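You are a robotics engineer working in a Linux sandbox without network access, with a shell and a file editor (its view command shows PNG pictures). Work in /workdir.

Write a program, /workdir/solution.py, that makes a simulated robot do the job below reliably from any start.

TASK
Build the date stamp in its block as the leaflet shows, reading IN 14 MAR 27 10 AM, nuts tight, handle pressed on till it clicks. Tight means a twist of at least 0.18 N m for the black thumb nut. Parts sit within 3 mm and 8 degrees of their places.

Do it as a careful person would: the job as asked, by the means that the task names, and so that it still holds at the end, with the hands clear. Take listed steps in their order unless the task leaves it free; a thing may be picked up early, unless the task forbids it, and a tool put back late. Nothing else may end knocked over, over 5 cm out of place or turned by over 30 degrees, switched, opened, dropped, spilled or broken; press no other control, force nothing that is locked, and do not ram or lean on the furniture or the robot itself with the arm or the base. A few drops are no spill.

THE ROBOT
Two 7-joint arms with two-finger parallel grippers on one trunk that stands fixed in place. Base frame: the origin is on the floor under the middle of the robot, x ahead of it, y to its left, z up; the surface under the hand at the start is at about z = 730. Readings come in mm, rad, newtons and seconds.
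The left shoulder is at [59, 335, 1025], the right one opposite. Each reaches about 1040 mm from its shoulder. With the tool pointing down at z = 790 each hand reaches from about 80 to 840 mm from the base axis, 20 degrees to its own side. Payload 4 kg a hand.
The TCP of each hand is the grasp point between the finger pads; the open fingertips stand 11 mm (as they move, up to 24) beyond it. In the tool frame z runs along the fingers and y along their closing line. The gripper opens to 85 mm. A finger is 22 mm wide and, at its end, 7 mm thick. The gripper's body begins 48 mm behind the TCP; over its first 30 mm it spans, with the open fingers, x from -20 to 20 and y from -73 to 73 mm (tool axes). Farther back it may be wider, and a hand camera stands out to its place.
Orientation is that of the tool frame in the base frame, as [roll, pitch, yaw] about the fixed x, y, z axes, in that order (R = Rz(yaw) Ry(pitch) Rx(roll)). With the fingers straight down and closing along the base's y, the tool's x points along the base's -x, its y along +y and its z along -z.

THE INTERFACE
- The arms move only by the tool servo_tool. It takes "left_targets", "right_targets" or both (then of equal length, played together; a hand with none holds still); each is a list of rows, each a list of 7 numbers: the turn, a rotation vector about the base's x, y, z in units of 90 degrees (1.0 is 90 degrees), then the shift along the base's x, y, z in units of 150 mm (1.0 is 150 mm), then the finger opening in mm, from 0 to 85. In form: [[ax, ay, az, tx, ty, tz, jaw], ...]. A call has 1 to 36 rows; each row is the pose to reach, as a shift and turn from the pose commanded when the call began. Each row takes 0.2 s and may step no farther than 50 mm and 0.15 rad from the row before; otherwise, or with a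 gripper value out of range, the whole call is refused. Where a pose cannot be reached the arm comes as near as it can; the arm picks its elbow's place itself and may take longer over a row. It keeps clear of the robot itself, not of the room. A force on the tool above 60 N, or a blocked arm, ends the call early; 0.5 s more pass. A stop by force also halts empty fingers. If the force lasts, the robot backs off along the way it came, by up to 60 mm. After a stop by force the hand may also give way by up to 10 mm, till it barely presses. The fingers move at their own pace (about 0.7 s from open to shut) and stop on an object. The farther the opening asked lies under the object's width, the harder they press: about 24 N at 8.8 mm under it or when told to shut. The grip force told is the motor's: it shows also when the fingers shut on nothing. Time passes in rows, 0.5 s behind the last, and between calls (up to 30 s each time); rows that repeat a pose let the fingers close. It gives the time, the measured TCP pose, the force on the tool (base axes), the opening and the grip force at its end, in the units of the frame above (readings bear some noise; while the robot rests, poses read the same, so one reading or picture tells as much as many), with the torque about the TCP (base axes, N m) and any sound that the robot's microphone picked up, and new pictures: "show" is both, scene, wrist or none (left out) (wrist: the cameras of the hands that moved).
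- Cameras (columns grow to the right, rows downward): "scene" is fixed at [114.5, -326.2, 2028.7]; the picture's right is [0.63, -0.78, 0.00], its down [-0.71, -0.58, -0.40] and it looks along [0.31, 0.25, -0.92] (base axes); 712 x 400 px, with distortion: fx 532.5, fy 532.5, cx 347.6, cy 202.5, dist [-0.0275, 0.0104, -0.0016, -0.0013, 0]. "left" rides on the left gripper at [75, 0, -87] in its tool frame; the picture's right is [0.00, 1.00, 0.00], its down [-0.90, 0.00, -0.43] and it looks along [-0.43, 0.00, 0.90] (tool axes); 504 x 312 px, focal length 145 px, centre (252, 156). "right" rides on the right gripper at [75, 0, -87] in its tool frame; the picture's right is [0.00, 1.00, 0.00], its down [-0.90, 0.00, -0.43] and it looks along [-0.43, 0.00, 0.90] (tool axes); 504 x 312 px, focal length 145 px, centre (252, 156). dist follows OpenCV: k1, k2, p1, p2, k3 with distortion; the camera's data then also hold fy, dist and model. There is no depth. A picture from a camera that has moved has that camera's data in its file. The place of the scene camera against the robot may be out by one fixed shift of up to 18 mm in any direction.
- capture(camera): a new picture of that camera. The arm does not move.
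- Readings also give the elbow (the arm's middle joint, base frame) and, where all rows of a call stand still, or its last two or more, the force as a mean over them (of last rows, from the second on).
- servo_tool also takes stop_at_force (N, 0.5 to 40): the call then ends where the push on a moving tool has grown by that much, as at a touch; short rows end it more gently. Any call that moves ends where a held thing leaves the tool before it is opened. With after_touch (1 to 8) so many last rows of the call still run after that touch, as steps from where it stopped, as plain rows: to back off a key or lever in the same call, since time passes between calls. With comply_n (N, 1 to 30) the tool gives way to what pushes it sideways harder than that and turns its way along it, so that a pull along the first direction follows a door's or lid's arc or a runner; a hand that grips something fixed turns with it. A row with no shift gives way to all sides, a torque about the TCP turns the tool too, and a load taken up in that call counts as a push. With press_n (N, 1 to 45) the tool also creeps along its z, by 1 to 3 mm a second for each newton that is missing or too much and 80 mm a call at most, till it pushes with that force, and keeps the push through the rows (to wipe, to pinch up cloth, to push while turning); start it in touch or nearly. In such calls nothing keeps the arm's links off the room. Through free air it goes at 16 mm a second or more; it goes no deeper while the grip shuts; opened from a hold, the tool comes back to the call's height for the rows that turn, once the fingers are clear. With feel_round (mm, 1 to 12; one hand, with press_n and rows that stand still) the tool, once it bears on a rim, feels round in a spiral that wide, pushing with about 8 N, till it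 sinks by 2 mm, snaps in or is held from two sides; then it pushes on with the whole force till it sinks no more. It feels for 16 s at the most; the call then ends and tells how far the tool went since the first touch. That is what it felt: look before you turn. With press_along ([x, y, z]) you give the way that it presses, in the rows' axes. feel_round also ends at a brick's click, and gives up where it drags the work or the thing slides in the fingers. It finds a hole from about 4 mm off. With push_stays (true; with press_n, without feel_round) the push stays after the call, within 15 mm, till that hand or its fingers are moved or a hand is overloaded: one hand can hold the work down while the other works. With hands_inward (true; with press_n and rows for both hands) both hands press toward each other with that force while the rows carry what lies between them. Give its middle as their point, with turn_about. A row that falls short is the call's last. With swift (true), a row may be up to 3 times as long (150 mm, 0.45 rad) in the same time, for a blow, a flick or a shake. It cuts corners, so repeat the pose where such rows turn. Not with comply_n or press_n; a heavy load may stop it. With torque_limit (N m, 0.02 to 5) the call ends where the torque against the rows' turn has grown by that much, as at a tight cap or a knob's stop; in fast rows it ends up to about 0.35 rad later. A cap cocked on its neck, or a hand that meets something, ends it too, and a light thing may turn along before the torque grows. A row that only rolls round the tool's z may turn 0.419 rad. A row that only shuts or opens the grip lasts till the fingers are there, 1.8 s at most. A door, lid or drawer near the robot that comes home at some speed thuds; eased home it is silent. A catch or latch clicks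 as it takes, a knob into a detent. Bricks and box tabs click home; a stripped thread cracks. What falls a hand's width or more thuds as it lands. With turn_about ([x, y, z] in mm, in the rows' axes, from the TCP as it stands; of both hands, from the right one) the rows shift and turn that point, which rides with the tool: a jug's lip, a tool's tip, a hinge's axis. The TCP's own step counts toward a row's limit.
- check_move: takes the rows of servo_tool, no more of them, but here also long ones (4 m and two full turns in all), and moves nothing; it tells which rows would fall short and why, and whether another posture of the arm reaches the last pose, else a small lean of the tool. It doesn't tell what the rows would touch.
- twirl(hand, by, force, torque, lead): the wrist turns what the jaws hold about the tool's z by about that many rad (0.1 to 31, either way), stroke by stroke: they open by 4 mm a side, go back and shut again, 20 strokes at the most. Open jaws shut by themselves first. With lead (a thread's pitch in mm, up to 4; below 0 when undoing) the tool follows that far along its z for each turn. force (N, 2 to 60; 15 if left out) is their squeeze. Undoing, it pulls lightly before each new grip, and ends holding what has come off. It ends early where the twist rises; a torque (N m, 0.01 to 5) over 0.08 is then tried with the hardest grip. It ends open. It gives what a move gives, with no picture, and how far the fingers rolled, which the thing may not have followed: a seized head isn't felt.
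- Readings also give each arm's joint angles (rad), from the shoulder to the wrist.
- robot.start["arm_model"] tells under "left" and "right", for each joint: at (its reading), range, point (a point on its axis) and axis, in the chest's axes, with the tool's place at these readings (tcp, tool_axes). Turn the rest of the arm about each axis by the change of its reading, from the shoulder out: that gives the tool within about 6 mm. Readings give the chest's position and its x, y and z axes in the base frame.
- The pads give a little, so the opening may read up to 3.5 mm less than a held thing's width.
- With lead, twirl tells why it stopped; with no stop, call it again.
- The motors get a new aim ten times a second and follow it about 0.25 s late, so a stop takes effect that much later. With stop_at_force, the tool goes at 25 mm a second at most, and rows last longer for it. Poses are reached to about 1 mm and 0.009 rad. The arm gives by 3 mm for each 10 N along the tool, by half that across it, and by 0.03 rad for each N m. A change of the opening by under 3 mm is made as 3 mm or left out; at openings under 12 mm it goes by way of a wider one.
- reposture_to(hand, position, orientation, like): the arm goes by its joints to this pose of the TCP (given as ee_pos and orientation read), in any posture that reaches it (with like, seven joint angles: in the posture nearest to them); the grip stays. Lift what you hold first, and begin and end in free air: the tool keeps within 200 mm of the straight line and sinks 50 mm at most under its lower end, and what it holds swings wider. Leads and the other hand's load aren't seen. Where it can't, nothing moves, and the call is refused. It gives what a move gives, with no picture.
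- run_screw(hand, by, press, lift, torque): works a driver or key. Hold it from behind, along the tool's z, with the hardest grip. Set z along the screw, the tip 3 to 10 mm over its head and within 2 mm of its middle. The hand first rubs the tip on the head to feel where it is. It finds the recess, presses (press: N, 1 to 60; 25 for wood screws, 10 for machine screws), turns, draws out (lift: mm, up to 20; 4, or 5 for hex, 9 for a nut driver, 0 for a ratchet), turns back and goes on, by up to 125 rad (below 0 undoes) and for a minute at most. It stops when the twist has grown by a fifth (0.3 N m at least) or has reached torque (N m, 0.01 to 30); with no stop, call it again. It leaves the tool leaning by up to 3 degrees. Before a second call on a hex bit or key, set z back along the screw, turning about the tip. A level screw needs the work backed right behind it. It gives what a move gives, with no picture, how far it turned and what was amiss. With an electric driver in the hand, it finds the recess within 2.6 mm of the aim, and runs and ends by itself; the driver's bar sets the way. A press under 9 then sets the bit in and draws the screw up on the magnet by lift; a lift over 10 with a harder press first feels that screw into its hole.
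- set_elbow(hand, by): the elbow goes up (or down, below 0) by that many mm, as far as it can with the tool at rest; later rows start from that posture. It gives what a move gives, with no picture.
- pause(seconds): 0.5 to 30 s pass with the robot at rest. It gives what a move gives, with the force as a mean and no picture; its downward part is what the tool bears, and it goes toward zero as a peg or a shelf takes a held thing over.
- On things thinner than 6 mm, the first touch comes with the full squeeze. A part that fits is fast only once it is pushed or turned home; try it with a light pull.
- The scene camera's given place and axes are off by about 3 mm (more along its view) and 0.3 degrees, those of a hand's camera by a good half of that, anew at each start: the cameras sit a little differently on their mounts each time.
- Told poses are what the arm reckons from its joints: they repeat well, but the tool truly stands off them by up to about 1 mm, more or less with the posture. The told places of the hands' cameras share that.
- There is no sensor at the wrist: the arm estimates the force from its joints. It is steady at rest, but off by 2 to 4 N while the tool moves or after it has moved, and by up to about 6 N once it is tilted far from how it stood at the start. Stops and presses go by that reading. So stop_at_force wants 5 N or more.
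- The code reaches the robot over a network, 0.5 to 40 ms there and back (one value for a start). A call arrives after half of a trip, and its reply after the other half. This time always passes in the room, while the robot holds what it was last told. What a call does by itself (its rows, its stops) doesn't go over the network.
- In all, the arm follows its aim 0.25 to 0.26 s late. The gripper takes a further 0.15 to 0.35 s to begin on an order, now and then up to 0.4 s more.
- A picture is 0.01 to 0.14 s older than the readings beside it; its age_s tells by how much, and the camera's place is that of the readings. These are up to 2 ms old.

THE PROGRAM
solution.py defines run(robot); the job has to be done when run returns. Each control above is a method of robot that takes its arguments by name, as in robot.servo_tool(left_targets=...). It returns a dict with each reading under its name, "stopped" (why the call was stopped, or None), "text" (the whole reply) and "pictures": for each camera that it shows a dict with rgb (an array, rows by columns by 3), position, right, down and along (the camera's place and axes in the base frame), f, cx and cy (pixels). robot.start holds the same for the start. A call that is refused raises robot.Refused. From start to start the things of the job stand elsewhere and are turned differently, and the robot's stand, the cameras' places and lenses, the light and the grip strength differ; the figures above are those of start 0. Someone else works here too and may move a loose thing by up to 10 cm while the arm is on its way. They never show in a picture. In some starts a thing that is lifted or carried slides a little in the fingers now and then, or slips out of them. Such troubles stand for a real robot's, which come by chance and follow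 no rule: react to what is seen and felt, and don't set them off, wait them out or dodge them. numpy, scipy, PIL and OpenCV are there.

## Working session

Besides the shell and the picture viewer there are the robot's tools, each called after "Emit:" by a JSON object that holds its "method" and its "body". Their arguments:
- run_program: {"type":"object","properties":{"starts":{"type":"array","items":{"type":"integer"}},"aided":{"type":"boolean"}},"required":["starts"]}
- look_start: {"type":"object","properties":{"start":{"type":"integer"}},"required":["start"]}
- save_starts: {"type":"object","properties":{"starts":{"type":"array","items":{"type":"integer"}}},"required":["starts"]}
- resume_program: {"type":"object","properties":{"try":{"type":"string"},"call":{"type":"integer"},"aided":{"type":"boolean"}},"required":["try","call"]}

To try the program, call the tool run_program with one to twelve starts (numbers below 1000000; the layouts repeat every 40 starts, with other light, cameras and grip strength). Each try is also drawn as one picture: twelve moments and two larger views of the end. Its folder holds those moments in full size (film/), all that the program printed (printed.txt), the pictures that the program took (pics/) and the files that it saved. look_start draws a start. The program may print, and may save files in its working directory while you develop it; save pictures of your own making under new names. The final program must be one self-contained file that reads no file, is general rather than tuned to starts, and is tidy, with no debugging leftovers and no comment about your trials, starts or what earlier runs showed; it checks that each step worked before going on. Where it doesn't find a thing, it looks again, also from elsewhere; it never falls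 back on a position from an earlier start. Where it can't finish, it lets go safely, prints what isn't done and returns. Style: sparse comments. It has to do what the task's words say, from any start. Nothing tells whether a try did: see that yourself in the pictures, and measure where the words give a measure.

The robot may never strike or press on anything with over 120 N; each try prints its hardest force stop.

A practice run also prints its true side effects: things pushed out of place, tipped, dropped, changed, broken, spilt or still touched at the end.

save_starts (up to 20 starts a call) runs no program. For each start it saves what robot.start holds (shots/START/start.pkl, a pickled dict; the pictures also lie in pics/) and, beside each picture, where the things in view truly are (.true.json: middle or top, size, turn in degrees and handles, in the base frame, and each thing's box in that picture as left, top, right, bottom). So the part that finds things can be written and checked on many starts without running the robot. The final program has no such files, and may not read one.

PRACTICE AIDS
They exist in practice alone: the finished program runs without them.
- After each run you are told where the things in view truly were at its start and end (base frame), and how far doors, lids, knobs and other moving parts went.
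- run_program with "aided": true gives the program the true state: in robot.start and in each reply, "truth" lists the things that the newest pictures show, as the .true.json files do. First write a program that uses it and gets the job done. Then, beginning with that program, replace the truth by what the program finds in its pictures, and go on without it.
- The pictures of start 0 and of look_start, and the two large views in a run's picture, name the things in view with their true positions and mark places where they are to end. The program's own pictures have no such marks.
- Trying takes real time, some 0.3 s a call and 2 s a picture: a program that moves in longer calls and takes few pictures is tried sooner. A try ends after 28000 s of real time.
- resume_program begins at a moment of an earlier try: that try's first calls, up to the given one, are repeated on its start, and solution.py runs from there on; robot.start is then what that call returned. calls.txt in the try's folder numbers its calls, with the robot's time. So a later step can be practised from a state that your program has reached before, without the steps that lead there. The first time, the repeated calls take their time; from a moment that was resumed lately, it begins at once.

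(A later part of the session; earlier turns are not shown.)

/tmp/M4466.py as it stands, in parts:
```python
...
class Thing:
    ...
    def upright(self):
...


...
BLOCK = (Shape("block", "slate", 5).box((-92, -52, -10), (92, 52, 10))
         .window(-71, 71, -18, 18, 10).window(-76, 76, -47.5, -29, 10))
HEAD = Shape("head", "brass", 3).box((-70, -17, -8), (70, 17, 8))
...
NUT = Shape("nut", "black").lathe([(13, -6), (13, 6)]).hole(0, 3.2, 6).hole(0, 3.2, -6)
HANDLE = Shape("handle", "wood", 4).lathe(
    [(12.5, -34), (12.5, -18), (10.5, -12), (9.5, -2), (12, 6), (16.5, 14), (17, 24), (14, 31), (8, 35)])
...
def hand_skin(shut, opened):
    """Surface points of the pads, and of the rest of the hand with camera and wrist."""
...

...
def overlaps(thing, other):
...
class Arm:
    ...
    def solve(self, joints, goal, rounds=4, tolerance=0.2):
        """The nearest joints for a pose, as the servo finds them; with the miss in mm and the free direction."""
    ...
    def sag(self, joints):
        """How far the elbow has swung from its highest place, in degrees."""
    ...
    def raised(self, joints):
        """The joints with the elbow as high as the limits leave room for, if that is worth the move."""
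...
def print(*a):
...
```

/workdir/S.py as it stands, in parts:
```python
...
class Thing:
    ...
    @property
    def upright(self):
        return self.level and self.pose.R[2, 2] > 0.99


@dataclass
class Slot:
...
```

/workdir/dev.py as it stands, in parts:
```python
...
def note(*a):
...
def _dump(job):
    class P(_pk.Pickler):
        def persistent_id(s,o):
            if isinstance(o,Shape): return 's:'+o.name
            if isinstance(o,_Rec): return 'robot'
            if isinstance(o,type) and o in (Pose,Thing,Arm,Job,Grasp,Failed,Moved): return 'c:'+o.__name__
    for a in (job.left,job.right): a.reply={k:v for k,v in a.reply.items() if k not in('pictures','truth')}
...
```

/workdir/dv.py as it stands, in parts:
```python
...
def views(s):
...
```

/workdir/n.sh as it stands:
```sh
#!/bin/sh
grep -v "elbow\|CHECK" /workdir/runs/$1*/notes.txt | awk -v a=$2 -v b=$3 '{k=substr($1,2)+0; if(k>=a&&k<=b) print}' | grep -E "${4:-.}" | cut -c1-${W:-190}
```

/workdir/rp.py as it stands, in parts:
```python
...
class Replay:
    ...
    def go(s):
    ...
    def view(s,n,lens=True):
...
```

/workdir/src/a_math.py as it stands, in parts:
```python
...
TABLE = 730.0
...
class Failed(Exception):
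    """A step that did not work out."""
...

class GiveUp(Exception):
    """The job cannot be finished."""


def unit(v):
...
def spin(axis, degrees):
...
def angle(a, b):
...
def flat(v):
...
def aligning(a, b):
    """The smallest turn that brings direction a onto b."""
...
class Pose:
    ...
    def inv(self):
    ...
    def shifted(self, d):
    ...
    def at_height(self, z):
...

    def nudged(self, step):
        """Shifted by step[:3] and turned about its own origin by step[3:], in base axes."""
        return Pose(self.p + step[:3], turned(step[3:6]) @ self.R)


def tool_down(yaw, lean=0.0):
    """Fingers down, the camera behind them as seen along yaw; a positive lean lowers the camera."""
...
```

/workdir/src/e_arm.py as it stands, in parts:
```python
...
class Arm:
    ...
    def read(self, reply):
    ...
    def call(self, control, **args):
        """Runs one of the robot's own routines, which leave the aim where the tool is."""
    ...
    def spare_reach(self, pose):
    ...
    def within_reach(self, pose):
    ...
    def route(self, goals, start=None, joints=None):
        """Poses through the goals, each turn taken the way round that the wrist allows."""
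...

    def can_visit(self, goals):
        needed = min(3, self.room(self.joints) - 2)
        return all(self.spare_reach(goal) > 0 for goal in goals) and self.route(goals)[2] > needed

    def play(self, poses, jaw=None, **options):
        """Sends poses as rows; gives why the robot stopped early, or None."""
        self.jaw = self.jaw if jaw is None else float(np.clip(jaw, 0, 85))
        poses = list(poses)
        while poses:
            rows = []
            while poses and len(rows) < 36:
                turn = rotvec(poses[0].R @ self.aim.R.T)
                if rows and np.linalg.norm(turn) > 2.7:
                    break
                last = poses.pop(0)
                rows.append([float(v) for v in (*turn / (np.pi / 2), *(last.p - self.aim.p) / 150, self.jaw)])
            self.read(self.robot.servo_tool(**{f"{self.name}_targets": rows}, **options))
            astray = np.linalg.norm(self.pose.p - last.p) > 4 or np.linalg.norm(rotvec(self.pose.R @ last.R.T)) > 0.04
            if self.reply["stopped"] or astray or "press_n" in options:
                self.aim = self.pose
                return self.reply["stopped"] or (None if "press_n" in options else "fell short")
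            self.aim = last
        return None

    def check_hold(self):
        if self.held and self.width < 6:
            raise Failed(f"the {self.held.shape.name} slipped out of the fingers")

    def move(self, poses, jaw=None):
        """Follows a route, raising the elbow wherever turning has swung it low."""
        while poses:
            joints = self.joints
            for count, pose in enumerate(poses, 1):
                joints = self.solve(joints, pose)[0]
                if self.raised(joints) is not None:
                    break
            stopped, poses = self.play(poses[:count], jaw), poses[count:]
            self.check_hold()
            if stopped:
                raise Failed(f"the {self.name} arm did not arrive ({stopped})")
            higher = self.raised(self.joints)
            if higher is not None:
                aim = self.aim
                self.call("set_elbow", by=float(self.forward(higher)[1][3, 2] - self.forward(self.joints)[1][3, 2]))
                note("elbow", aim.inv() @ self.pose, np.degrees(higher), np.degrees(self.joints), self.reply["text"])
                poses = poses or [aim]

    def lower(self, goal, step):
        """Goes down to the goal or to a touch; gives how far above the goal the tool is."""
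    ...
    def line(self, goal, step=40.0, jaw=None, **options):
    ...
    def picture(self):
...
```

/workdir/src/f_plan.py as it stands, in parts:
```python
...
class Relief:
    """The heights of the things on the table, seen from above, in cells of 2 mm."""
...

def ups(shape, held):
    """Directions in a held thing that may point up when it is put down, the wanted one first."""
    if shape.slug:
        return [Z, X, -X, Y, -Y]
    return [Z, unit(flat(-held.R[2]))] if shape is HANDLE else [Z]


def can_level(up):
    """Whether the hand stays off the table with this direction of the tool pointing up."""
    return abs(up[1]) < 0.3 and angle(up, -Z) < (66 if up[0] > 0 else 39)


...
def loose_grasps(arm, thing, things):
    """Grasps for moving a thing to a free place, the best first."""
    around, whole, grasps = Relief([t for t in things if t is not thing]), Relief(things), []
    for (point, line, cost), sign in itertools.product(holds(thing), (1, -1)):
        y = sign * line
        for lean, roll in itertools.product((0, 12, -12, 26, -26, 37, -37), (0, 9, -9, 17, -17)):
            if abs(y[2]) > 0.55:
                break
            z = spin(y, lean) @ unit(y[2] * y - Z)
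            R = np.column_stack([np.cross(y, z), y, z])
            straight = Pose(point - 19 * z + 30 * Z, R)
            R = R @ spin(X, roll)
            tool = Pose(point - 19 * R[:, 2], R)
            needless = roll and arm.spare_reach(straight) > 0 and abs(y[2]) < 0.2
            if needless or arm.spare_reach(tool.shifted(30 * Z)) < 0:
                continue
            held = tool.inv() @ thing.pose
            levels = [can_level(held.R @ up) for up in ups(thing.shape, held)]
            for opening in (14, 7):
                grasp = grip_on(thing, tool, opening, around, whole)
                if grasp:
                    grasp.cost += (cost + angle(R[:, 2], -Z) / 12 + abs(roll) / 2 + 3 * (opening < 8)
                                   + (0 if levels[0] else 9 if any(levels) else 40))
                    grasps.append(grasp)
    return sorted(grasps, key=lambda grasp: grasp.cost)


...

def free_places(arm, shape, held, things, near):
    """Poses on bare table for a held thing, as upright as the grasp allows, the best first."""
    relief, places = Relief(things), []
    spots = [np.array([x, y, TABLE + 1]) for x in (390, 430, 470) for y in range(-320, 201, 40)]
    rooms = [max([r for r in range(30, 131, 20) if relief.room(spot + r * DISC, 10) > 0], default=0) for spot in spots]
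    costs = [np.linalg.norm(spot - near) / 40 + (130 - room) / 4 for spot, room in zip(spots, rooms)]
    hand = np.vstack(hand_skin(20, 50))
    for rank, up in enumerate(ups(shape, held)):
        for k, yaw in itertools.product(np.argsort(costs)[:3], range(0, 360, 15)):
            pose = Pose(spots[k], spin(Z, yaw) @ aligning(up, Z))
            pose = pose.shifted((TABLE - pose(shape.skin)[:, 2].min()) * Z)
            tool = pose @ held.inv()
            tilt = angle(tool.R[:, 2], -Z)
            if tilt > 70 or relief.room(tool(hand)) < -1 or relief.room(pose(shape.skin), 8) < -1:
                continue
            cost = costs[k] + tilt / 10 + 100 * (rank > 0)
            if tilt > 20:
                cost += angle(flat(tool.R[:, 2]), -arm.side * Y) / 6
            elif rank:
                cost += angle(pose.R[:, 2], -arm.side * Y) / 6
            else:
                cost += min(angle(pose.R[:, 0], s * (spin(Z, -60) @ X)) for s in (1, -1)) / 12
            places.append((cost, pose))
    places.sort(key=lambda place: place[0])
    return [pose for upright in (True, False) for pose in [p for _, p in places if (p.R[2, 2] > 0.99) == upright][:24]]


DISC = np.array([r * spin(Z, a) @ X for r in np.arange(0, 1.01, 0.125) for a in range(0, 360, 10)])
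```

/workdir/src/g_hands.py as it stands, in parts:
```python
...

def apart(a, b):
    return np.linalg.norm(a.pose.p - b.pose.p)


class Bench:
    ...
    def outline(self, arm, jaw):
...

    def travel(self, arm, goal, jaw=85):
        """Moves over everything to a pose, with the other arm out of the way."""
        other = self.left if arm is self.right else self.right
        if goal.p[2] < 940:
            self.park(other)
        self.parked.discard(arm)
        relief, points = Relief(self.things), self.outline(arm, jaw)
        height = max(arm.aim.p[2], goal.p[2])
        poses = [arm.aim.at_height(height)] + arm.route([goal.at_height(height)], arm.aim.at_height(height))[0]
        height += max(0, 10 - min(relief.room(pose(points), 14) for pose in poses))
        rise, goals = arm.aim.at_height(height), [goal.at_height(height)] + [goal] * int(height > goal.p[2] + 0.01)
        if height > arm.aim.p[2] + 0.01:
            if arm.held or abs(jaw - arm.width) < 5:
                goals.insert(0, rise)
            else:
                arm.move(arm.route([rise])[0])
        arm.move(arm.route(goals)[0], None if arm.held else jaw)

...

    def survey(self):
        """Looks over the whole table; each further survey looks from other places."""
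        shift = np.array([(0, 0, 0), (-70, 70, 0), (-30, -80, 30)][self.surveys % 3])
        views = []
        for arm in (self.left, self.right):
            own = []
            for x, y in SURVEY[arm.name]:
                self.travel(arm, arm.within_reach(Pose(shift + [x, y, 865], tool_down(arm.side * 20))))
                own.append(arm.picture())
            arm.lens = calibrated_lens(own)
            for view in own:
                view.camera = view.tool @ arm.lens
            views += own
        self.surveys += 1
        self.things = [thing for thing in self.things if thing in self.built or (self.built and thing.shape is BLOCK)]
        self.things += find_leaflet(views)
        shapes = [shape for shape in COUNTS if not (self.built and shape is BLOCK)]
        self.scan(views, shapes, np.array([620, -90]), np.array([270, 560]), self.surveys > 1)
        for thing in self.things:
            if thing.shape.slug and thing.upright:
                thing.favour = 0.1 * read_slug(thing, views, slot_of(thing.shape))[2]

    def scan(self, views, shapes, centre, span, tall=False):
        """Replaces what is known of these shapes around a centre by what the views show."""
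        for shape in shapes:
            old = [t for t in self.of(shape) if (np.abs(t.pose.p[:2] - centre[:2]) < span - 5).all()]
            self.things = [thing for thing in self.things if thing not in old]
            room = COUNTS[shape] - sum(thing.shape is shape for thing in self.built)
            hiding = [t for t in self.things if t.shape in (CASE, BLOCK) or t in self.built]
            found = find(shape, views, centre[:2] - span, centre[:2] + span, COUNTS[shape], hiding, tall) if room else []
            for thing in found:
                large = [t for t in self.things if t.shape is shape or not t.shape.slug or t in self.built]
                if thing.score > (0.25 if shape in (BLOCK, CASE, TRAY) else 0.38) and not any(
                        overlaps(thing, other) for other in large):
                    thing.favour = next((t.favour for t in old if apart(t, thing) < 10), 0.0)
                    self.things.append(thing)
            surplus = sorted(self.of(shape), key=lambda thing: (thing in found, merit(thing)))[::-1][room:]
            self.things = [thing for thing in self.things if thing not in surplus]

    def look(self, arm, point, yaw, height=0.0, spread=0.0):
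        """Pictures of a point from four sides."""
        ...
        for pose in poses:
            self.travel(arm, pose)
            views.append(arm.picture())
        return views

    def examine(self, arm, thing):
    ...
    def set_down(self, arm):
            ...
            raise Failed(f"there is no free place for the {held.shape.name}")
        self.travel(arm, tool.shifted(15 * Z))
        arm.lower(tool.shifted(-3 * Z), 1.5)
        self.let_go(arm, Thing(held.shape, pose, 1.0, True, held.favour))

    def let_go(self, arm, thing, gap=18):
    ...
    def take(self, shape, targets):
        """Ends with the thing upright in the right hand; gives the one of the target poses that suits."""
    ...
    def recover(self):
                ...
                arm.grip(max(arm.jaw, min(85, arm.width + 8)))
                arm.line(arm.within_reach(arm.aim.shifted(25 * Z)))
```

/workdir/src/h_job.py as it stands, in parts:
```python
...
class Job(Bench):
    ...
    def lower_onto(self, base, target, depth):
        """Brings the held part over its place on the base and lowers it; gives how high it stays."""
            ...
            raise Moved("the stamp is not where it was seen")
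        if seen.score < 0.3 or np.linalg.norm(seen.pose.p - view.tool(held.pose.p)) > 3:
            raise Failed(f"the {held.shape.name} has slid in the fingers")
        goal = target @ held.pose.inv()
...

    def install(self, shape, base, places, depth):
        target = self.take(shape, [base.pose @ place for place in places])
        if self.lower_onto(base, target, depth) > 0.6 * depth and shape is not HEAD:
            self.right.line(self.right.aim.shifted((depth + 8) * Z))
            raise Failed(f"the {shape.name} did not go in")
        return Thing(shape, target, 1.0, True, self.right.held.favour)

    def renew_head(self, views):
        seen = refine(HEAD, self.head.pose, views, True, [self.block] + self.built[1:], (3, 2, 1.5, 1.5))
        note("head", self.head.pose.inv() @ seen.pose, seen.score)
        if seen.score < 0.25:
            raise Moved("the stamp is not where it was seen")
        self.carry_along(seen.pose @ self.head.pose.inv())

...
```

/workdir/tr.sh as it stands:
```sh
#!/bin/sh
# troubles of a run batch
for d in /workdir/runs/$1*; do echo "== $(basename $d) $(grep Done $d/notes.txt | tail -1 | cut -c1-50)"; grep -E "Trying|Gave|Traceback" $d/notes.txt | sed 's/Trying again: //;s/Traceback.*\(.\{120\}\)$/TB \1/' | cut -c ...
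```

```bash
cd /workdir && export OMP_NUM_THREADS=1; python3 js.py 021_start5 385 402 0 | cut -c1-110; cat > /tmp/t.py <<'EOF'
import sys;sys.path.insert(0,'/workdir')
from rp import *
R=Replay('021_start5',385,own=True,stop=393);M=R.M;M.VERBOSE=False
mv=M.Arm.move
def f(self,poses,jaw=None):
    if R.n>=391:
        j=self.joints
        for p in poses:
            j=self.solve(j,p)[0];print(R.n,p.p.round(),p.R[:,2],np.degrees(j).round(),round(self.sag(j)))
            h=self.raised(j);j=j if h is None else h
    return mv(self,poses,jaw)
M.Arm.move=f
R.go()
EOF
python3 /tmp/t.py | awk 'NR%2'
```

```text
385 l 1 [729 274 758] yaw -82 tilt 26 [ -6  65   1  58 -32  60 -74] el [ 437  378 1205] w 16.0 
386 l 1 [729 274 758] yaw -82 tilt 26 [ -6  65   1  58 -32  60 -74] el [ 437  378 1205] w 16.0 
387 l 1 [728 274 783] yaw -82 tilt 26 [ -6  63   2  58 -32  62 -75] el [ 431  377 1218] w 16.0 
388 l 20 [456 168 809] yaw 50 tilt 56 [ -16   50   -1  127  -87   55 -146] el [ 368  422 1296] w 16.0 
389 l 6 [384 141 773] yaw 104 tilt 64 [ -20   65   -3  137  -98   62 -155] el [ 417  466 1200] w 16.0 
390 l 12 [384 141 757] yaw 104 tilt 64 [ -20   68   -3  135  -99   62 -153] el [ 425  467 1183] w 16.0 stopped
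391 l 1 [384 141 757] yaw 104 tilt 64 [ -20   68   -3  135  -99   62 -153] el [ 425  467 1182] w 33.6 
392 l 1 [376 171 772] yaw 104 tilt 64 [ -24   65    0  136  -92   62 -156] el [ 406  491 1203] w 33.6 
393 l 5 [377 171 949] yaw 105 tilt 64 [ -72   74  -90  138 -133  -17 -143] el [ 172  718 1145] w 33.6 
394 l 4 [374 294 950] yaw 87 tilt 38 [ -81   65 -103  125 -140  -54 -129] el [ 106  706 1208] w 84.8 
395 l 0 [375 294 949] yaw 88 tilt 38 [ -83   55  -95  125 -152  -47 -114] el [  88  671 1270] w 84.8 
396 l 4 [371 419 950] yaw 76 tilt 13 [ -83   47  -94  114 -143  -69 -101] el [  83  631 1319] w 84.8 
397 l 0 [371 418 950] yaw 76 tilt 13 [ -83   35  -83  114 -154  -61  -87] el [  76  567 1372] w 84.8 
398 l 2 [370 480 950] yaw 70 tilt 0 [ -80   32  -78  111 -145  -66  -82] el [  88  547 1384] w 84.8 
399 r 21 [390 120 783] yaw 15 tilt 0 [ 41  52 -23  80  24  53 124] el [ 314 -116 1283] w 84.8 
400 r 1 [390 121 783] yaw 15 tilt 0 [ 41  52 -23  80  24  53 124] el [ 314 -116 1283] w 84.8 
401 r 5 [390 120 782] yaw -75 tilt 0 [ 68  52  27  82 -27  53  72] el [ 189  -24 1284] w 84.8 
402 r 1 [390 120 783] yaw -75 tilt 0 [ 68  52  27  82 -27  53  72] el [ 189  -25 1284] w 84.8 
391 [376. 171. 773.] [ 0.23 -0.87 -0.44] [ -24.   65.   -0.  137.  -92.   62. -156.] 2
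392 [376. 171. 844.] [ 0.23 -0.87 -0.44] [ -24.   51.   -0.  140.  -86.   62. -167.] 2
392 [376. 171. 915.] [ 0.23 -0.87 -0.44] [ -25.   36.   -1.  141.  -79.   64. -184.] 1
393 [376. 202. 950.] [ 0.22 -0.81 -0.54] [ -76.   73.  -96.  134. -136.  -29. -141.] 82
393 [375. 264. 950.] [ 0.18 -0.68 -0.71] [ -80.   69. -103.  128. -139.  -48. -134.] 83
393 [373. 325. 950.] [ 0.14 -0.51 -0.85] [ -84.   53.  -96.  121. -151.  -54. -111.] 64
393 [372. 387. 950.] [ 0.08 -0.32 -0.94] [ -84.   48.  -96.  116. -146.  -65. -105.] 61
393 [371. 449. 950.] [ 0.03 -0.11 -0.99] [ -82.   33.  -80.  112. -151.  -64.  -83.] 39
-- end of log
```

```bash
cd /workdir && python3 - <<'EOF'
def sub(f,a,b,cnt=1):
    s=open(f).read();assert a in s,(f,a);open(f,'w').write(s.replace(a,b))
def cut(f,a,b,new):
    s=open(f).read();i=s.index(a);j=s.index(b,i) if b else len(s);open(f,'w').write(s[:i]+new+s[j:])
sub('src/a_math.py','class GiveUp(','''class Slipped(Failed):
    """The held thing has left the fingers."""


class GiveUp(''')
f='src/e_arm.py'
cut(f,'    def check_hold(','    def move(','')
sub(f,"            self.check_hold()\n","");sub(f,"        self.check_hold()\n","")
sub(f,'''            if self.reply["stopped"] or astray or "press_n" in options:
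                self.aim = self.pose
                return self.reply["stopped"] or (None if "press_n" in options else "fell short")
            self.aim = last
''','''            stopped = self.reply["stopped"] or ("fell short" if astray and "press_n" not in options else None)
            self.aim = self.pose if stopped or "press_n" in options else last
            if self.held and self.width < 6:
                raise Slipped(f"the {self.held.shape.name} slipped out of the fingers")
            if stopped:
                return stopped
''')
cut(f,'    def can_visit(','    def play(','''    def passable(self, room):
        return room > min(3, self.room(self.joints) - 2)

    def can_visit(self, goals):
        return all(self.spare_reach(goal) > 0 for goal in goals) and self.passable(self.route(goals)[2])

''')
f='src/g_hands.py'
cut(f,'    def travel(','    def survey(','''    def plan_travel(self, arm, goal, jaw):
        """A route over everything to a pose, with the room it leaves the joints."""
        relief, points, start = Relief(self.things), self.outline(arm, jaw), arm.aim
        middle = unit(flat(start.p + goal.p - 2 * arm.shoulder)) * 520 + arm.shoulder
        detours = [[], [start.upright()], [goal.upright()], [Pose(middle, start.upright().R), Pose(middle, goal.upright().R)]]
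        plans = []
        for detour in detours:
            height = min(start.p[2], goal.p[2])
            for _ in range(4):
                ends = [pose.at_height(max(height, pose.p[2])) for pose in (start, goal)]
                goals = [pose.at_height(height + 20) for pose in detour] + ends[1:]
                lack = 10 - min(relief.room(pose(points), 14) for pose in ends[:1] + arm.route(goals, ends[0])[0])
                if lack < 0.5:
                    break
                height = max(height + lack, min(end.p[2] for end in ends) + lack)
            goals = [ends[0]] * int(height > start.p[2]) + goals + [goal] * int(height > goal.p[2])
            poses, _, room = arm.route(goals)
            plans.append((room, poses))
            if arm.passable(room):
                break
        return max(plans, key=lambda plan: plan[0])

    def travel(self, arm, goal, jaw=85):
        """Moves over everything to a pose, with the other arm out of the way."""
        if goal.p[2] < 940:
            self.park(self.left if arm is self.right else self.right)
        self.parked.discard(arm)
        room, poses = self.plan_travel(arm, goal, jaw)
        if room < 0:
            raise Failed(f"the {arm.name} arm has no way to get there")
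        rising = len(list(itertools.takewhile(lambda pose: np.linalg.norm(flat(pose.p - arm.aim.p)) < 0.01
                                              and np.allclose(pose.R, arm.aim.R), poses)))
        if not arm.held and abs(jaw - arm.width) > 5 and 0 < rising < len(poses):
            arm.move(poses[:rising])
            poses = poses[rising:]
        arm.move(poses, None if arm.held else jaw)

    def park(self, arm):
        if arm not in self.parked:
            self.travel(arm, Pose([370, arm.side * 480, 950], tool_down(arm.side * 70)))
            self.parked.add(arm)

    def unwind(self, arm):
        """High above the table, takes the arm back to the posture that it began in."""
        self.park(self.left if arm is self.right else self.right)
        self.parked.discard(arm)
        arm.play(arm.route([arm.aim.at_height(max(880, arm.aim.p[2])), Pose([450, arm.side * 330, 1060], arm.aim.upright().R)])[0])
        if arm.pose.p[2] > 1000:
            arm.call("reposture_to", position=[450, arm.side * 330, 1060], orientation=[np.pi, 0, np.pi],
                     like=arm.zero.tolist())

''')
sub(f,'''            self.travel(arm, pose)
            views.append(arm.picture())
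        return views
''','''            for turn in (0, 25, -25):
                if self.plan_travel(arm, Pose(pose.p, spin(Z, turn) @ pose.R), 85)[0] > 0:
                    self.travel(arm, Pose(pose.p, spin(Z, turn) @ pose.R))
                    views.append(arm.picture())
                    break
        if len(views) < 2:
            raise Failed(f"the {arm.name} arm cannot look there")
        return views
''')
sub(f,"                        overlaps(thing, other) for other in large):","                        overlaps(thing, other) for other in large if not nested(shape, other.shape)):")
sub(f,'''def apart(a, b):''','''def nested(shape, other):
    return (shape is HEAD or shape.slug) and other is BLOCK or shape.slug and other is HEAD


def apart(a, b):''')
sub(f,'''                arm.line(arm.within_reach(arm.aim.shifted(25 * Z)))''','''                arm.line(arm.within_reach(arm.aim.shifted(25 * Z)))
            if arm.joints[5] < 0 or arm.room(arm.joints) < 3:
                self.unwind(arm)''')
sub(f,"        self.travel(arm, tool.shifted(15 * Z))\n        arm.lower(tool.shifted(-3 * Z), 1.5)\n        self.let_go(arm, Thing(held.shape, pose, 1.0, True, held.favour))",
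"        self.travel(arm, tool.shifted(15 * Z))\n        arm.lower(tool.shifted(-3 * Z), 1.5)\n        self.let_go(arm, Thing(held.shape, pose, 1.0, True, held.favour))")
sub('src/a_math.py',"    def nudged(",'''    def upright(self):
        """This tool pose with the fingers swung straight down."""
        return Pose(self.p, aligning(self.R[:, 2], -Z) @ self.R)

    def nudged(''')
f='src/f_plan.py'
cut(f,'def ups(','def can_level(','''def ups(shape, held):
    """Directions in a held thing that may point up when it is put down: wanted, lying, as it hangs."""
    lying = [X, -X, Y, -Y] if shape.slug else [unit(flat(-held.R[2]))] if shape is HANDLE else []
    return [Z], lying, [-held.R[2]]


''')
sub(f,"            levels = [can_level(held.R @ up) for up in ups(thing.shape, held)]\n",
"            levels = [any(can_level(held.R @ up) for up in group) for group in ups(thing.shape, held)]\n")
sub(f,"(0 if levels[0] else 9 if any(levels) else 40))","(0 if levels[0] else 9 if levels[1] or thing.shape is NUT else 25))")
cut(f,'def free_places(','DISC =','''def free_places(arm, shape, held, things, near):
    """Poses on bare table for a held thing, as upright as the grasp allows, the best first."""
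    relief, hand = Relief(things), np.vstack(hand_skin(20, 50))
    spots = [np.array([x, y, TABLE + 1]) for x in (390, 430, 470) for y in range(-320, 201, 40)]
    rooms = [max([r for r in range(30, 131, 20) if relief.room(spot + r * DISC, 10) > 0], default=0) for spot in spots]
    costs = [np.linalg.norm(spot - near) / 40 + (130 - room) / 4 for spot, room in zip(spots, rooms)]
    for rank, group in enumerate(ups(shape, held)):
        places = []
        for up, k, yaw in itertools.product(group, np.argsort(costs)[:4], range(0, 360, 15)):
            pose = Pose(spots[k], spin(Z, yaw) @ aligning(up, Z))
            pose = pose.shifted((TABLE - pose(shape.skin)[:, 2].min()) * Z)
            tool = pose @ held.inv()
            tilt, room = angle(tool.R[:, 2], -Z), relief.room(tool(hand))
            if tilt > 70 or room < (-15 if rank == 2 else -1) or relief.room(pose(shape.skin), 8) < -1:
                continue
            cost = costs[k] + tilt / 10
            if tilt > 20:
                cost += angle(flat(tool.R[:, 2]), -arm.side * Y) / 6
            elif rank:
                cost += angle(pose.R[:, 2], -arm.side * Y) / 6
            else:
                cost += min(angle(pose.R[:, 0], s * (spin(Z, -60) @ X)) for s in (1, -1)) / 12
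            places.append((cost, pose.shifted(max(0, -room - 1) * Z)))
        yield from (pose for _, pose in sorted(places, key=lambda place: place[0])[:30])


''')
f='src/h_job.py'
sub(f,'''        if seen.score < 0.3 or np.linalg.norm(seen.pose.p - view.tool(held.pose.p)) > 3:
''','''        if seen.score > 0.45 and np.linalg.norm(seen.pose.p - view.tool(held.pose.p)) > 3.5:
''')
cut(f,'    def install(','    def renew_head(','''    def install(self, shape, base, places, depth):
        arm, target = self.right, self.take(shape, [base.pose @ place for place in places])
        part = Thing(shape, target, 1.0, True, arm.held.favour)
        try:
            if self.lower_onto(base, target, depth) > 0.6 * depth and shape is not HEAD:
                arm.line(arm.aim.shifted((depth + 8) * Z))
                raise Failed(f"the {shape.name} did not go in")
        except Slipped:
            if shape is NUT or np.linalg.norm(flat(arm.pose(arm.held.pose.p) - target.p)) > 5:
                raise
        return part

''')
sub('dev.py','Failed,Moved)','Failed,Moved,Slipped)')
EOF
grep -n "let_go(self.right" src/h_job.py; grep -n -A6 "def let_go" src/g_hands.py
```

```text
141:        self.let_go(self.right, head, 10)
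146:        self.let_go(self.right, slug, 8)
151:        self.let_go(self.right, bar, 10)
230:    def let_go(self, arm, thing, gap=18):
231-        arm.held = None
232-        self.things.append(thing)
233-        arm.grip(arm.width + gap)
234-        arm.move(arm.route([arm.aim.shifted(-35 * arm.aim.R[:, 2])])[0])
235-
236-    def take(self, shape, targets):
```

```bash
cd /workdir && cat > ed.py <<'EOF'
def sub(f,a,b):
    f='/workdir/'+f;s=open(f).read();assert a in s,(f,a);open(f,'w').write(s.replace(a,b))
def cut(f,a,b,new):
    f='/workdir/'+f;s=open(f).read();i=s.index(a);j=s.index(b,i) if b else len(s);open(f,'w').write(s[:i]+new+s[j:])
EOF
python3 - <<'EOF'
from ed import *
f='src/g_hands.py'
sub(f,'''        self.park(self.left if arm is self.right else self.right)
        self.parked.discard(arm)
        arm.play(''','''        arm.play(''')
sub(f,'''        room, poses = self.plan_travel(arm, goal, jaw)
        if room < 0:
''','''        room, poses = self.plan_travel(arm, goal, jaw)
        if room < 0 and not arm.held:
            self.unwind(arm)
            room, poses = self.plan_travel(arm, goal, jaw)
        if room < 0:
''')
sub(f,"        arm.play(arm.route([arm.aim.at_h","        note('unwind')\n        arm.play(arm.route([arm.aim.at_h")
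EOF
./build.sh dev.py && python3 -c "import solution" && cat > /tmp/t.py <<'EOF'
import sys;sys.path.insert(0,'/workdir')
from rp import *
import time
R=Replay('021_start2',0,strict=False,stop=140);M=R.M;t=time.time();R.go();print(time.time()-t)
EOF
OMP_NUM_THREADS=1 python3 /tmp/t.py | grep -v elbow | cut -c1-150 | tail -5
```

```text
#0 CHECKPOINT
#1 Trying again: the right arm did not arrive (fell short).
-- diverged at 2
0.037518978118896484
```

Emit:
{"method": "run_program", "body": {"starts": [3,0,5,2], "aided": true}}

```text
start 3: the program ran to its end; ended at 801 s after 452 calls; force stops 0; side effects: stamp type is still touched; picture: runs/022_start3/film.png
truly, at the start (base frame, mm): setting block middle [669.0, -119.0, 740.0], turned 6.0 degrees; stamp head middle [678.0, -455.0, 767.0], turned -159.0 degrees; red type slug middle [563.0, 149.0, 738.0], turned 90.0 degrees; white type slug middle [666.0, 186.0, 753.0], turned 2.0 degrees; yellow type slug middle [558.0, 30.0, 738.0], turned -94.0 degrees; blue type slug middle [753.0, 32.0, 738.0], turned -108.0 degrees; green type slug middle [556.0, 119.0, 736.0], turned 42.0 degrees; orange type slug middle [744.0, 214.0, 737.0], turned 40.0 degrees; clamp bar middle [577.0, -320.0, 748.0], turned 55.0 degrees; black thumb nut middle [720.0, -260.0, 736.0], turned -59.0 degrees; black thumb nut middle [756.0, -359.0, 741.0], turned -74.0 degrees; stamp handle middle [565.0, -445.0, 750.0], turned -108.0 degrees; yellow type slug middle [625.0, 162.0, 753.0], turned -90.0 degrees; orange type slug middle [625.0, 90.0, 753.0], turned -90.0 degrees; white type slug middle [689.0, 126.0, 753.0], turned -90.0 degrees; type case middle [657.0, 90.0, 739.0], turned -90.0 degrees
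truly, at the end (base frame, mm): setting block middle [669.0, -119.0, 740.0], turned 6.0 degrees; stamp head middle [669.0, -119.0, 769.0], turned 6.0 degrees; red type slug middle [624.0, -124.0, 759.0], turned 7.0 degrees; white type slug middle [640.0, -121.0, 759.0], turned 6.0 degrees; yellow type slug middle [660.0, -120.0, 759.0], turned 6.0 degrees; blue type slug middle [680.0, -117.0, 759.0], turned 6.0 degrees; green type slug middle [369.0, 475.0, 931.0], turned 142.0 degrees; orange type slug middle [744.0, 214.0, 737.0], turned 40.0 degrees; clamp bar middle [577.0, -320.0, 748.0], turned 55.0 degrees; black thumb nut middle [720.0, -260.0, 736.0], turned -59.0 degrees; black thumb nut middle [756.0, -359.0, 741.0], turned -74.0 degrees; stamp handle middle [565.0, -445.0, 751.0], turned -109.0 degrees; yellow t-shirt middle [630.0, 494.0, 762.0], its own corners (two of the hem, then the upper outer ends) [[551.0, 490.0, 731.0], [623.0, 499.0, 731.0], [679.0, 396.0, 731.0], [575.0, 571.0, 731.0]], the middle of its top edge [714.0, 472.0, 735.0], 21% lying open; stamp board middle [656.0, -383.0, 738.0], turned -90.0 degrees
#451 Gave up, as it kept going wrong. Not done: the slug 10, the slug AM, the clamp b
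last: #434 Done: the slug 27. retries 8

start 0: the program ran to its end; ended at 1772 s after 876 calls; force stops 0; side effects: none; picture: runs/022_start0/film.png
truly, at the start (base frame, mm): setting block middle [584.0, -51.0, 740.0], turned -82.0 degrees; stamp head middle [597.0, -292.0, 771.0], turned -67.0 degrees; red type slug middle [587.0, 320.0, 736.0], turned -154.0 degrees; yellow type slug middle [508.0, 245.0, 740.0], turned -63.0 degrees; blue type slug middle [504.0, 172.0, 738.0], turned -99.0 degrees; green type slug middle [545.0, 287.0, 753.0], turned -39.0 degrees; orange type slug middle [605.0, 165.0, 753.0], turned -18.0 degrees; clamp bar middle [652.0, -268.0, 756.0], turned -67.0 degrees; black thumb nut middle [517.0, -283.0, 744.0], turned 43.0 degrees; black thumb nut middle [687.0, -376.0, 736.0], turned 95.0 degrees; stamp handle middle [516.0, -385.0, 751.0], turned -157.0 degrees; yellow type slug middle [575.0, 262.0, 753.0], turned -90.0 degrees; orange type slug middle [575.0, 190.0, 753.0], turned -90.0 degrees; white type slug middle [639.0, 226.0, 753.0], turned -90.0 degrees; type case middle [607.0, 190.0, 739.0], turned -90.0 degrees; green type slug middle [639.0, 154.0, 753.0], turned -90.0 degrees
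truly, at the end (base frame, mm): setting block middle [584.0, -51.0, 740.0], turned -82.0 degrees; stamp head middle [584.0, -50.0, 769.0], turned -82.0 degrees; red type slug middle [578.0, -6.0, 759.0], turned -82.0 degrees; white type slug middle [580.0, -22.0, 759.0], turned -82.0 degrees; yellow type slug middle [583.0, -42.0, 759.0], turned -81.0 degrees; blue type slug middle [586.0, -62.0, 759.0], turned -82.0 degrees; green type slug middle [588.0, -77.0, 759.0], turned -82.0 degrees; orange type slug middle [591.0, -93.0, 759.0], turned -82.0 degrees; clamp bar middle [584.0, -50.0, 784.0], turned 98.0 degrees; black thumb nut middle [593.0, -111.0, 788.0], turned -104.0 degrees; black thumb nut middle [576.0, 10.0, 788.0], turned -56.0 degrees; stamp handle middle [584.0, -50.0, 817.0], turned 172.0 degrees; yellow t-shirt middle [580.0, 594.0, 762.0], its own corners (two of the hem, then the upper outer ends) [[501.0, 590.0, 731.0], [573.0, 599.0, 731.0], [629.0, 496.0, 731.0], [525.0, 671.0, 731.0]], the middle of its top edge [664.0, 572.0, 735.0], 21% lying open; yellow type slug middle [575.0, 262.0, 753.0], turned -90.0 degrees; stamp board middle [592.0, -294.0, 738.0], turned -67.0 degrees; orange type slug middle [575.0, 190.0, 753.0], turned -90.0 degrees
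last: #874 Done: the handle. retries 2

start 5: the program ran to its end; ended at 968 s after 560 calls; force stops 0; side effects: none; picture: runs/022_start5/film.png
truly, at the start (base frame, mm): setting block middle [610.0, -85.0, 740.0], turned -8.0 degrees; stamp head middle [662.0, -320.0, 771.0], turned -90.0 degrees; red type slug middle [558.0, 81.0, 736.0], turned -156.0 degrees; white type slug middle [661.0, 107.0, 753.0], turned -91.0 degrees; yellow type slug middle [577.0, 194.0, 742.0], turned 106.0 degrees; blue type slug middle [649.0, 274.0, 737.0], turned 65.0 degrees; green type slug middle [731.0, 262.0, 736.0], turned -134.0 degrees; orange type slug middle [552.0, 122.0, 737.0], turned 113.0 degrees; clamp bar middle [722.0, -320.0, 756.0], turned -90.0 degrees; black thumb nut middle [761.0, -378.0, 738.0], turned -93.0 degrees; black thumb nut middle [581.0, -211.0, 738.0], turned -100.0 degrees; stamp handle middle [581.0, -299.0, 754.0], turned -102.0 degrees; orange type slug middle [625.0, 140.0, 753.0], turned -90.0 degrees; yellow type slug middle [625.0, 212.0, 753.0], turned -90.0 degrees; type case middle [657.0, 140.0, 739.0], turned -90.0 degrees; white type slug middle [689.0, 176.0, 753.0], turned -90.0 degrees
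truly, at the end (base frame, mm): setting block middle [610.0, -85.0, 740.0], turned -8.0 degrees; stamp head middle [611.0, -85.0, 769.0], turned -8.0 degrees; red type slug middle [567.0, -78.0, 759.0], turned -8.0 degrees; white type slug middle [583.0, -81.0, 759.0], turned -8.0 degrees; yellow type slug middle [603.0, -84.0, 759.0], turned -8.0 degrees; blue type slug middle [623.0, -86.0, 759.0], turned -8.0 degrees; green type slug middle [639.0, -88.0, 759.0], turned -8.0 degrees; orange type slug middle [654.0, -91.0, 759.0], turned -8.0 degrees; clamp bar middle [722.0, -320.0, 756.0], turned -90.0 degrees; black thumb nut middle [761.0, -378.0, 738.0], turned -93.0 degrees; black thumb nut middle [581.0, -211.0, 738.0], turned -100.0 degrees; stamp handle middle [587.0, -301.0, 753.0], turned -28.0 degrees; yellow t-shirt middle [630.0, 544.0, 762.0], its own corners (two of the hem, then the upper outer ends) [[551.0, 540.0, 731.0], [623.0, 549.0, 731.0], [679.0, 446.0, 731.0], [575.0, 621.0, 731.0]], the middle of its top edge [714.0, 522.0, 735.0], 21% lying open; stamp board middle [657.0, -320.0, 738.0], turned -90.0 degrees; yellow type slug middle [625.0, 212.0, 753.0], turned -90.0 degrees
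#559 Gave up, as the clamp bar was not found. Not done: the clamp bar, the left nut, 
last: #501 Done: the slug AM. retries 0

start 2: the program ran to its end; ended at 981 s after 512 calls; force stops 0; side effects: none; picture: runs/022_start2/film.png
truly, at the start (base frame, mm): setting block middle [661.0, -77.0, 740.0], turned -92.0 degrees; stamp head middle [605.0, -356.0, 771.0], turned 95.0 degrees; red type slug middle [544.0, 183.0, 753.0], turned -153.0 degrees; white type slug middle [705.0, 136.0, 738.0], turned 86.0 degrees; yellow type slug middle [609.0, 67.0, 753.0], turned -13.0 degrees; blue type slug middle [608.0, 118.0, 753.0], turned -32.0 degrees; green type slug middle [639.0, 212.0, 753.0], turned -90.0 degrees; orange type slug middle [702.0, 40.0, 738.0], turned 86.0 degrees; clamp bar middle [513.0, -320.0, 748.0], turned 126.0 degrees; black thumb nut middle [545.0, -248.0, 744.0], turned -87.0 degrees; black thumb nut middle [713.0, -394.0, 741.0], turned 46.0 degrees; stamp handle middle [487.0, -471.0, 745.0], turned 36.0 degrees; yellow type slug middle [575.0, 212.0, 753.0], turned -90.0 degrees; orange type slug middle [575.0, 140.0, 753.0], turned -90.0 degrees; white type slug middle [639.0, 176.0, 753.0], turned -90.0 degrees; type case middle [607.0, 140.0, 739.0], turned -90.0 degrees
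truly, at the end (base frame, mm): setting block middle [661.0, -77.0, 740.0], turned -92.0 degrees; stamp head middle [662.0, -77.0, 769.0], turned -92.0 degrees; red type slug middle [663.0, -32.0, 759.0], turned -92.0 degrees; white type slug middle [663.0, -48.0, 759.0], turned -92.0 degrees; yellow type slug middle [662.0, -68.0, 759.0], turned -92.0 degrees; blue type slug middle [608.0, 118.0, 753.0], turned -32.0 degrees; green type slug middle [639.0, 212.0, 753.0], turned -90.0 degrees; orange type slug middle [702.0, 40.0, 738.0], turned 86.0 degrees; clamp bar middle [513.0, -320.0, 748.0], turned 126.0 degrees; black thumb nut middle [545.0, -248.0, 744.0], turned -87.0 degrees; black thumb nut middle [713.0, -394.0, 741.0], turned 45.0 degrees; stamp handle middle [487.0, -471.0, 745.0], turned 36.0 degrees; stamp board middle [607.0, -312.0, 738.0], turned -87.0 degrees; stamp leaflet middle [867.0, -19.0, 863.0], turned -91.0 degrees; green type slug middle [639.0, 104.0, 753.0], turned -90.0 degrees; type case middle [607.0, 140.0, 739.0], turned -90.0 degrees
#512 CRASH e RuntimeError('step takes too long')
                                    ^^^^^^^^^^^^^^^^^^^^^^^^^^^^^^^^^^^^^^^^^
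RuntimeError: step takes too long

last: #251 Done: the slug 14. retries 2
```

```bash
cd /workdir; ./tr.sh 022 8
```

```text
== 022_start0 #874 Done: the handle.
#597 the clamp bar slipped out of the fingers.
#817 the right arm cannot look there.
== 022_start2 #251 Done: the slug 14.
#287 the yellow slug does not sit in its place.
#406 the yellow slug could not be taken.
#512 TB /                                     ^^^^^^^^^^^^^^^^^^^^^^^^^^^^^^^^^^^^^^^^^ // RuntimeError: step takes too long // 
== 022_start3 #434 Done: the slug 27.
#55 the head slipped out of the fingers.
#451 there is no free place for the green slug.
#451 there is no free place for the green slug.
#451 there is no free place for the green slug.
#451 there is no free place for the green slug.
#451 there is no free place for the green slug.
#451 there is no free place for the green slug.
#451 there is no free place for the green slug.
== 022_start5 #501 Done: the slug AM.
#559 Gave up, as the clamp bar was not found. Not done: the clamp bar, the left nut, the right nut, tightening the left nut, tightening the 
```

```bash
cd /workdir && W=330 ./n.sh 022_start0 620 876 | grep -v "examined\|gripped\| head <"; tail -8 runs/022_start0/printed.txt | cut -c1-300
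```

```text
#630 hover clamp bar <-1.0 0.0 21.3|-180.0 0.2 0.0> <0.2 0.0 20.6|180.0 -0.0 0.4> 0.80 <-0.6 -0.8 0.0|0.0 -0.0 0.2> 0.41
#633 lowered [1.2 0.4 0.3] [0.3 0.2 1.3]
#645 confirm clamp bar <-0.2 1.0 0.2|-1.0 -0.0 -0.1> 0.54
#645 Done: the clamp bar.
#687 hover nut <-1.0 0.0 19.5|-0.3 -179.0 -0.0> <-0.7 -0.0 19.4|-0.3 -179.9 0.0> 0.43 <-0.0 -0.8 -0.0|0.0 -0.0 -0.6> 0.41
#694 lowered [-0.4 0.4 5.1] [-0.1 0.2 0.8]
#695 felt [-1.3 -0.8 -0.5] [1.2 0.3 0.2] the right tool went since the first touch: [-0.8, -0.8, -0.1] / stopped in row 1 (right hand): it sank and bears again, or is held from two sides; the commanded pose is now the measured one
#696 twirl -1.90 fingers rolled: 12.497 / strokes: 5
#697 twirl -2.30 fingers rolled: 12.497 / strokes: 5
#712 confirm nut <0.9 -1.1 -1.4|1.2 0.3 -8.7> 0.48
#712 Done: the left nut.
#735 hover nut <-1.1 -0.0 19.4|-0.2 -179.7 -0.0> <-0.6 0.0 19.4|-0.2 -179.8 0.0> 0.40 <-0.1 0.5 0.0|0.0 0.0 -0.2> 0.51
#741 lowered [0.6 0.4 -0.3] [2.0 0.6 3.1]
#742 twirl -1.30 fingers rolled: 12.497 / strokes: 5
#743 twirl -1.40 fingers rolled: 12.497 / strokes: 6
#758 confirm nut <-0.4 -0.0 -2.4|1.0 -0.0 -3.4> 0.48
#758 Done: the right nut.
#765 twirl [0.4 -1.4 -2.9] fingers rolled: 13.142 / strokes: 6 / stopped: the twist at the wrist rose to the torque asked for
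#766 Done: tightening the left nut.
#774 twirl [-0.4 -0.5 -1.4] fingers rolled: 12.811 / strokes: 6
#775 twirl [0.4 -1.2 -1.5] fingers rolled: 0.611 / strokes: 2 / stopped: the twist at the wrist rose to the torque asked for
#776 Done: tightening the right nut.
#817 Trying again: the right arm cannot look there.
#841 hover handle <0.2 -0.0 34.3|0.1 179.9 0.0> <-0.1 -0.0 34.3|-0.1 -180.0 0.0> 0.42 <0.7 0.1 -0.0|-0.0 -0.0 -0.0> 0.41
#847 lowered [-0.3 0.3 -1.8] [-0.1 -0.3 0.1]
#852 touch 3.04 [-1.0 0.2 5.7]
#856 touch 1.74 [1.4 -0.7 29.8]
#874 confirm handle <-0.7 0.2 0.0|-0.3 -0.0 0.4> 0.54
#874 Done: the handle.
last: #874 Done: the handle. retries 2
```

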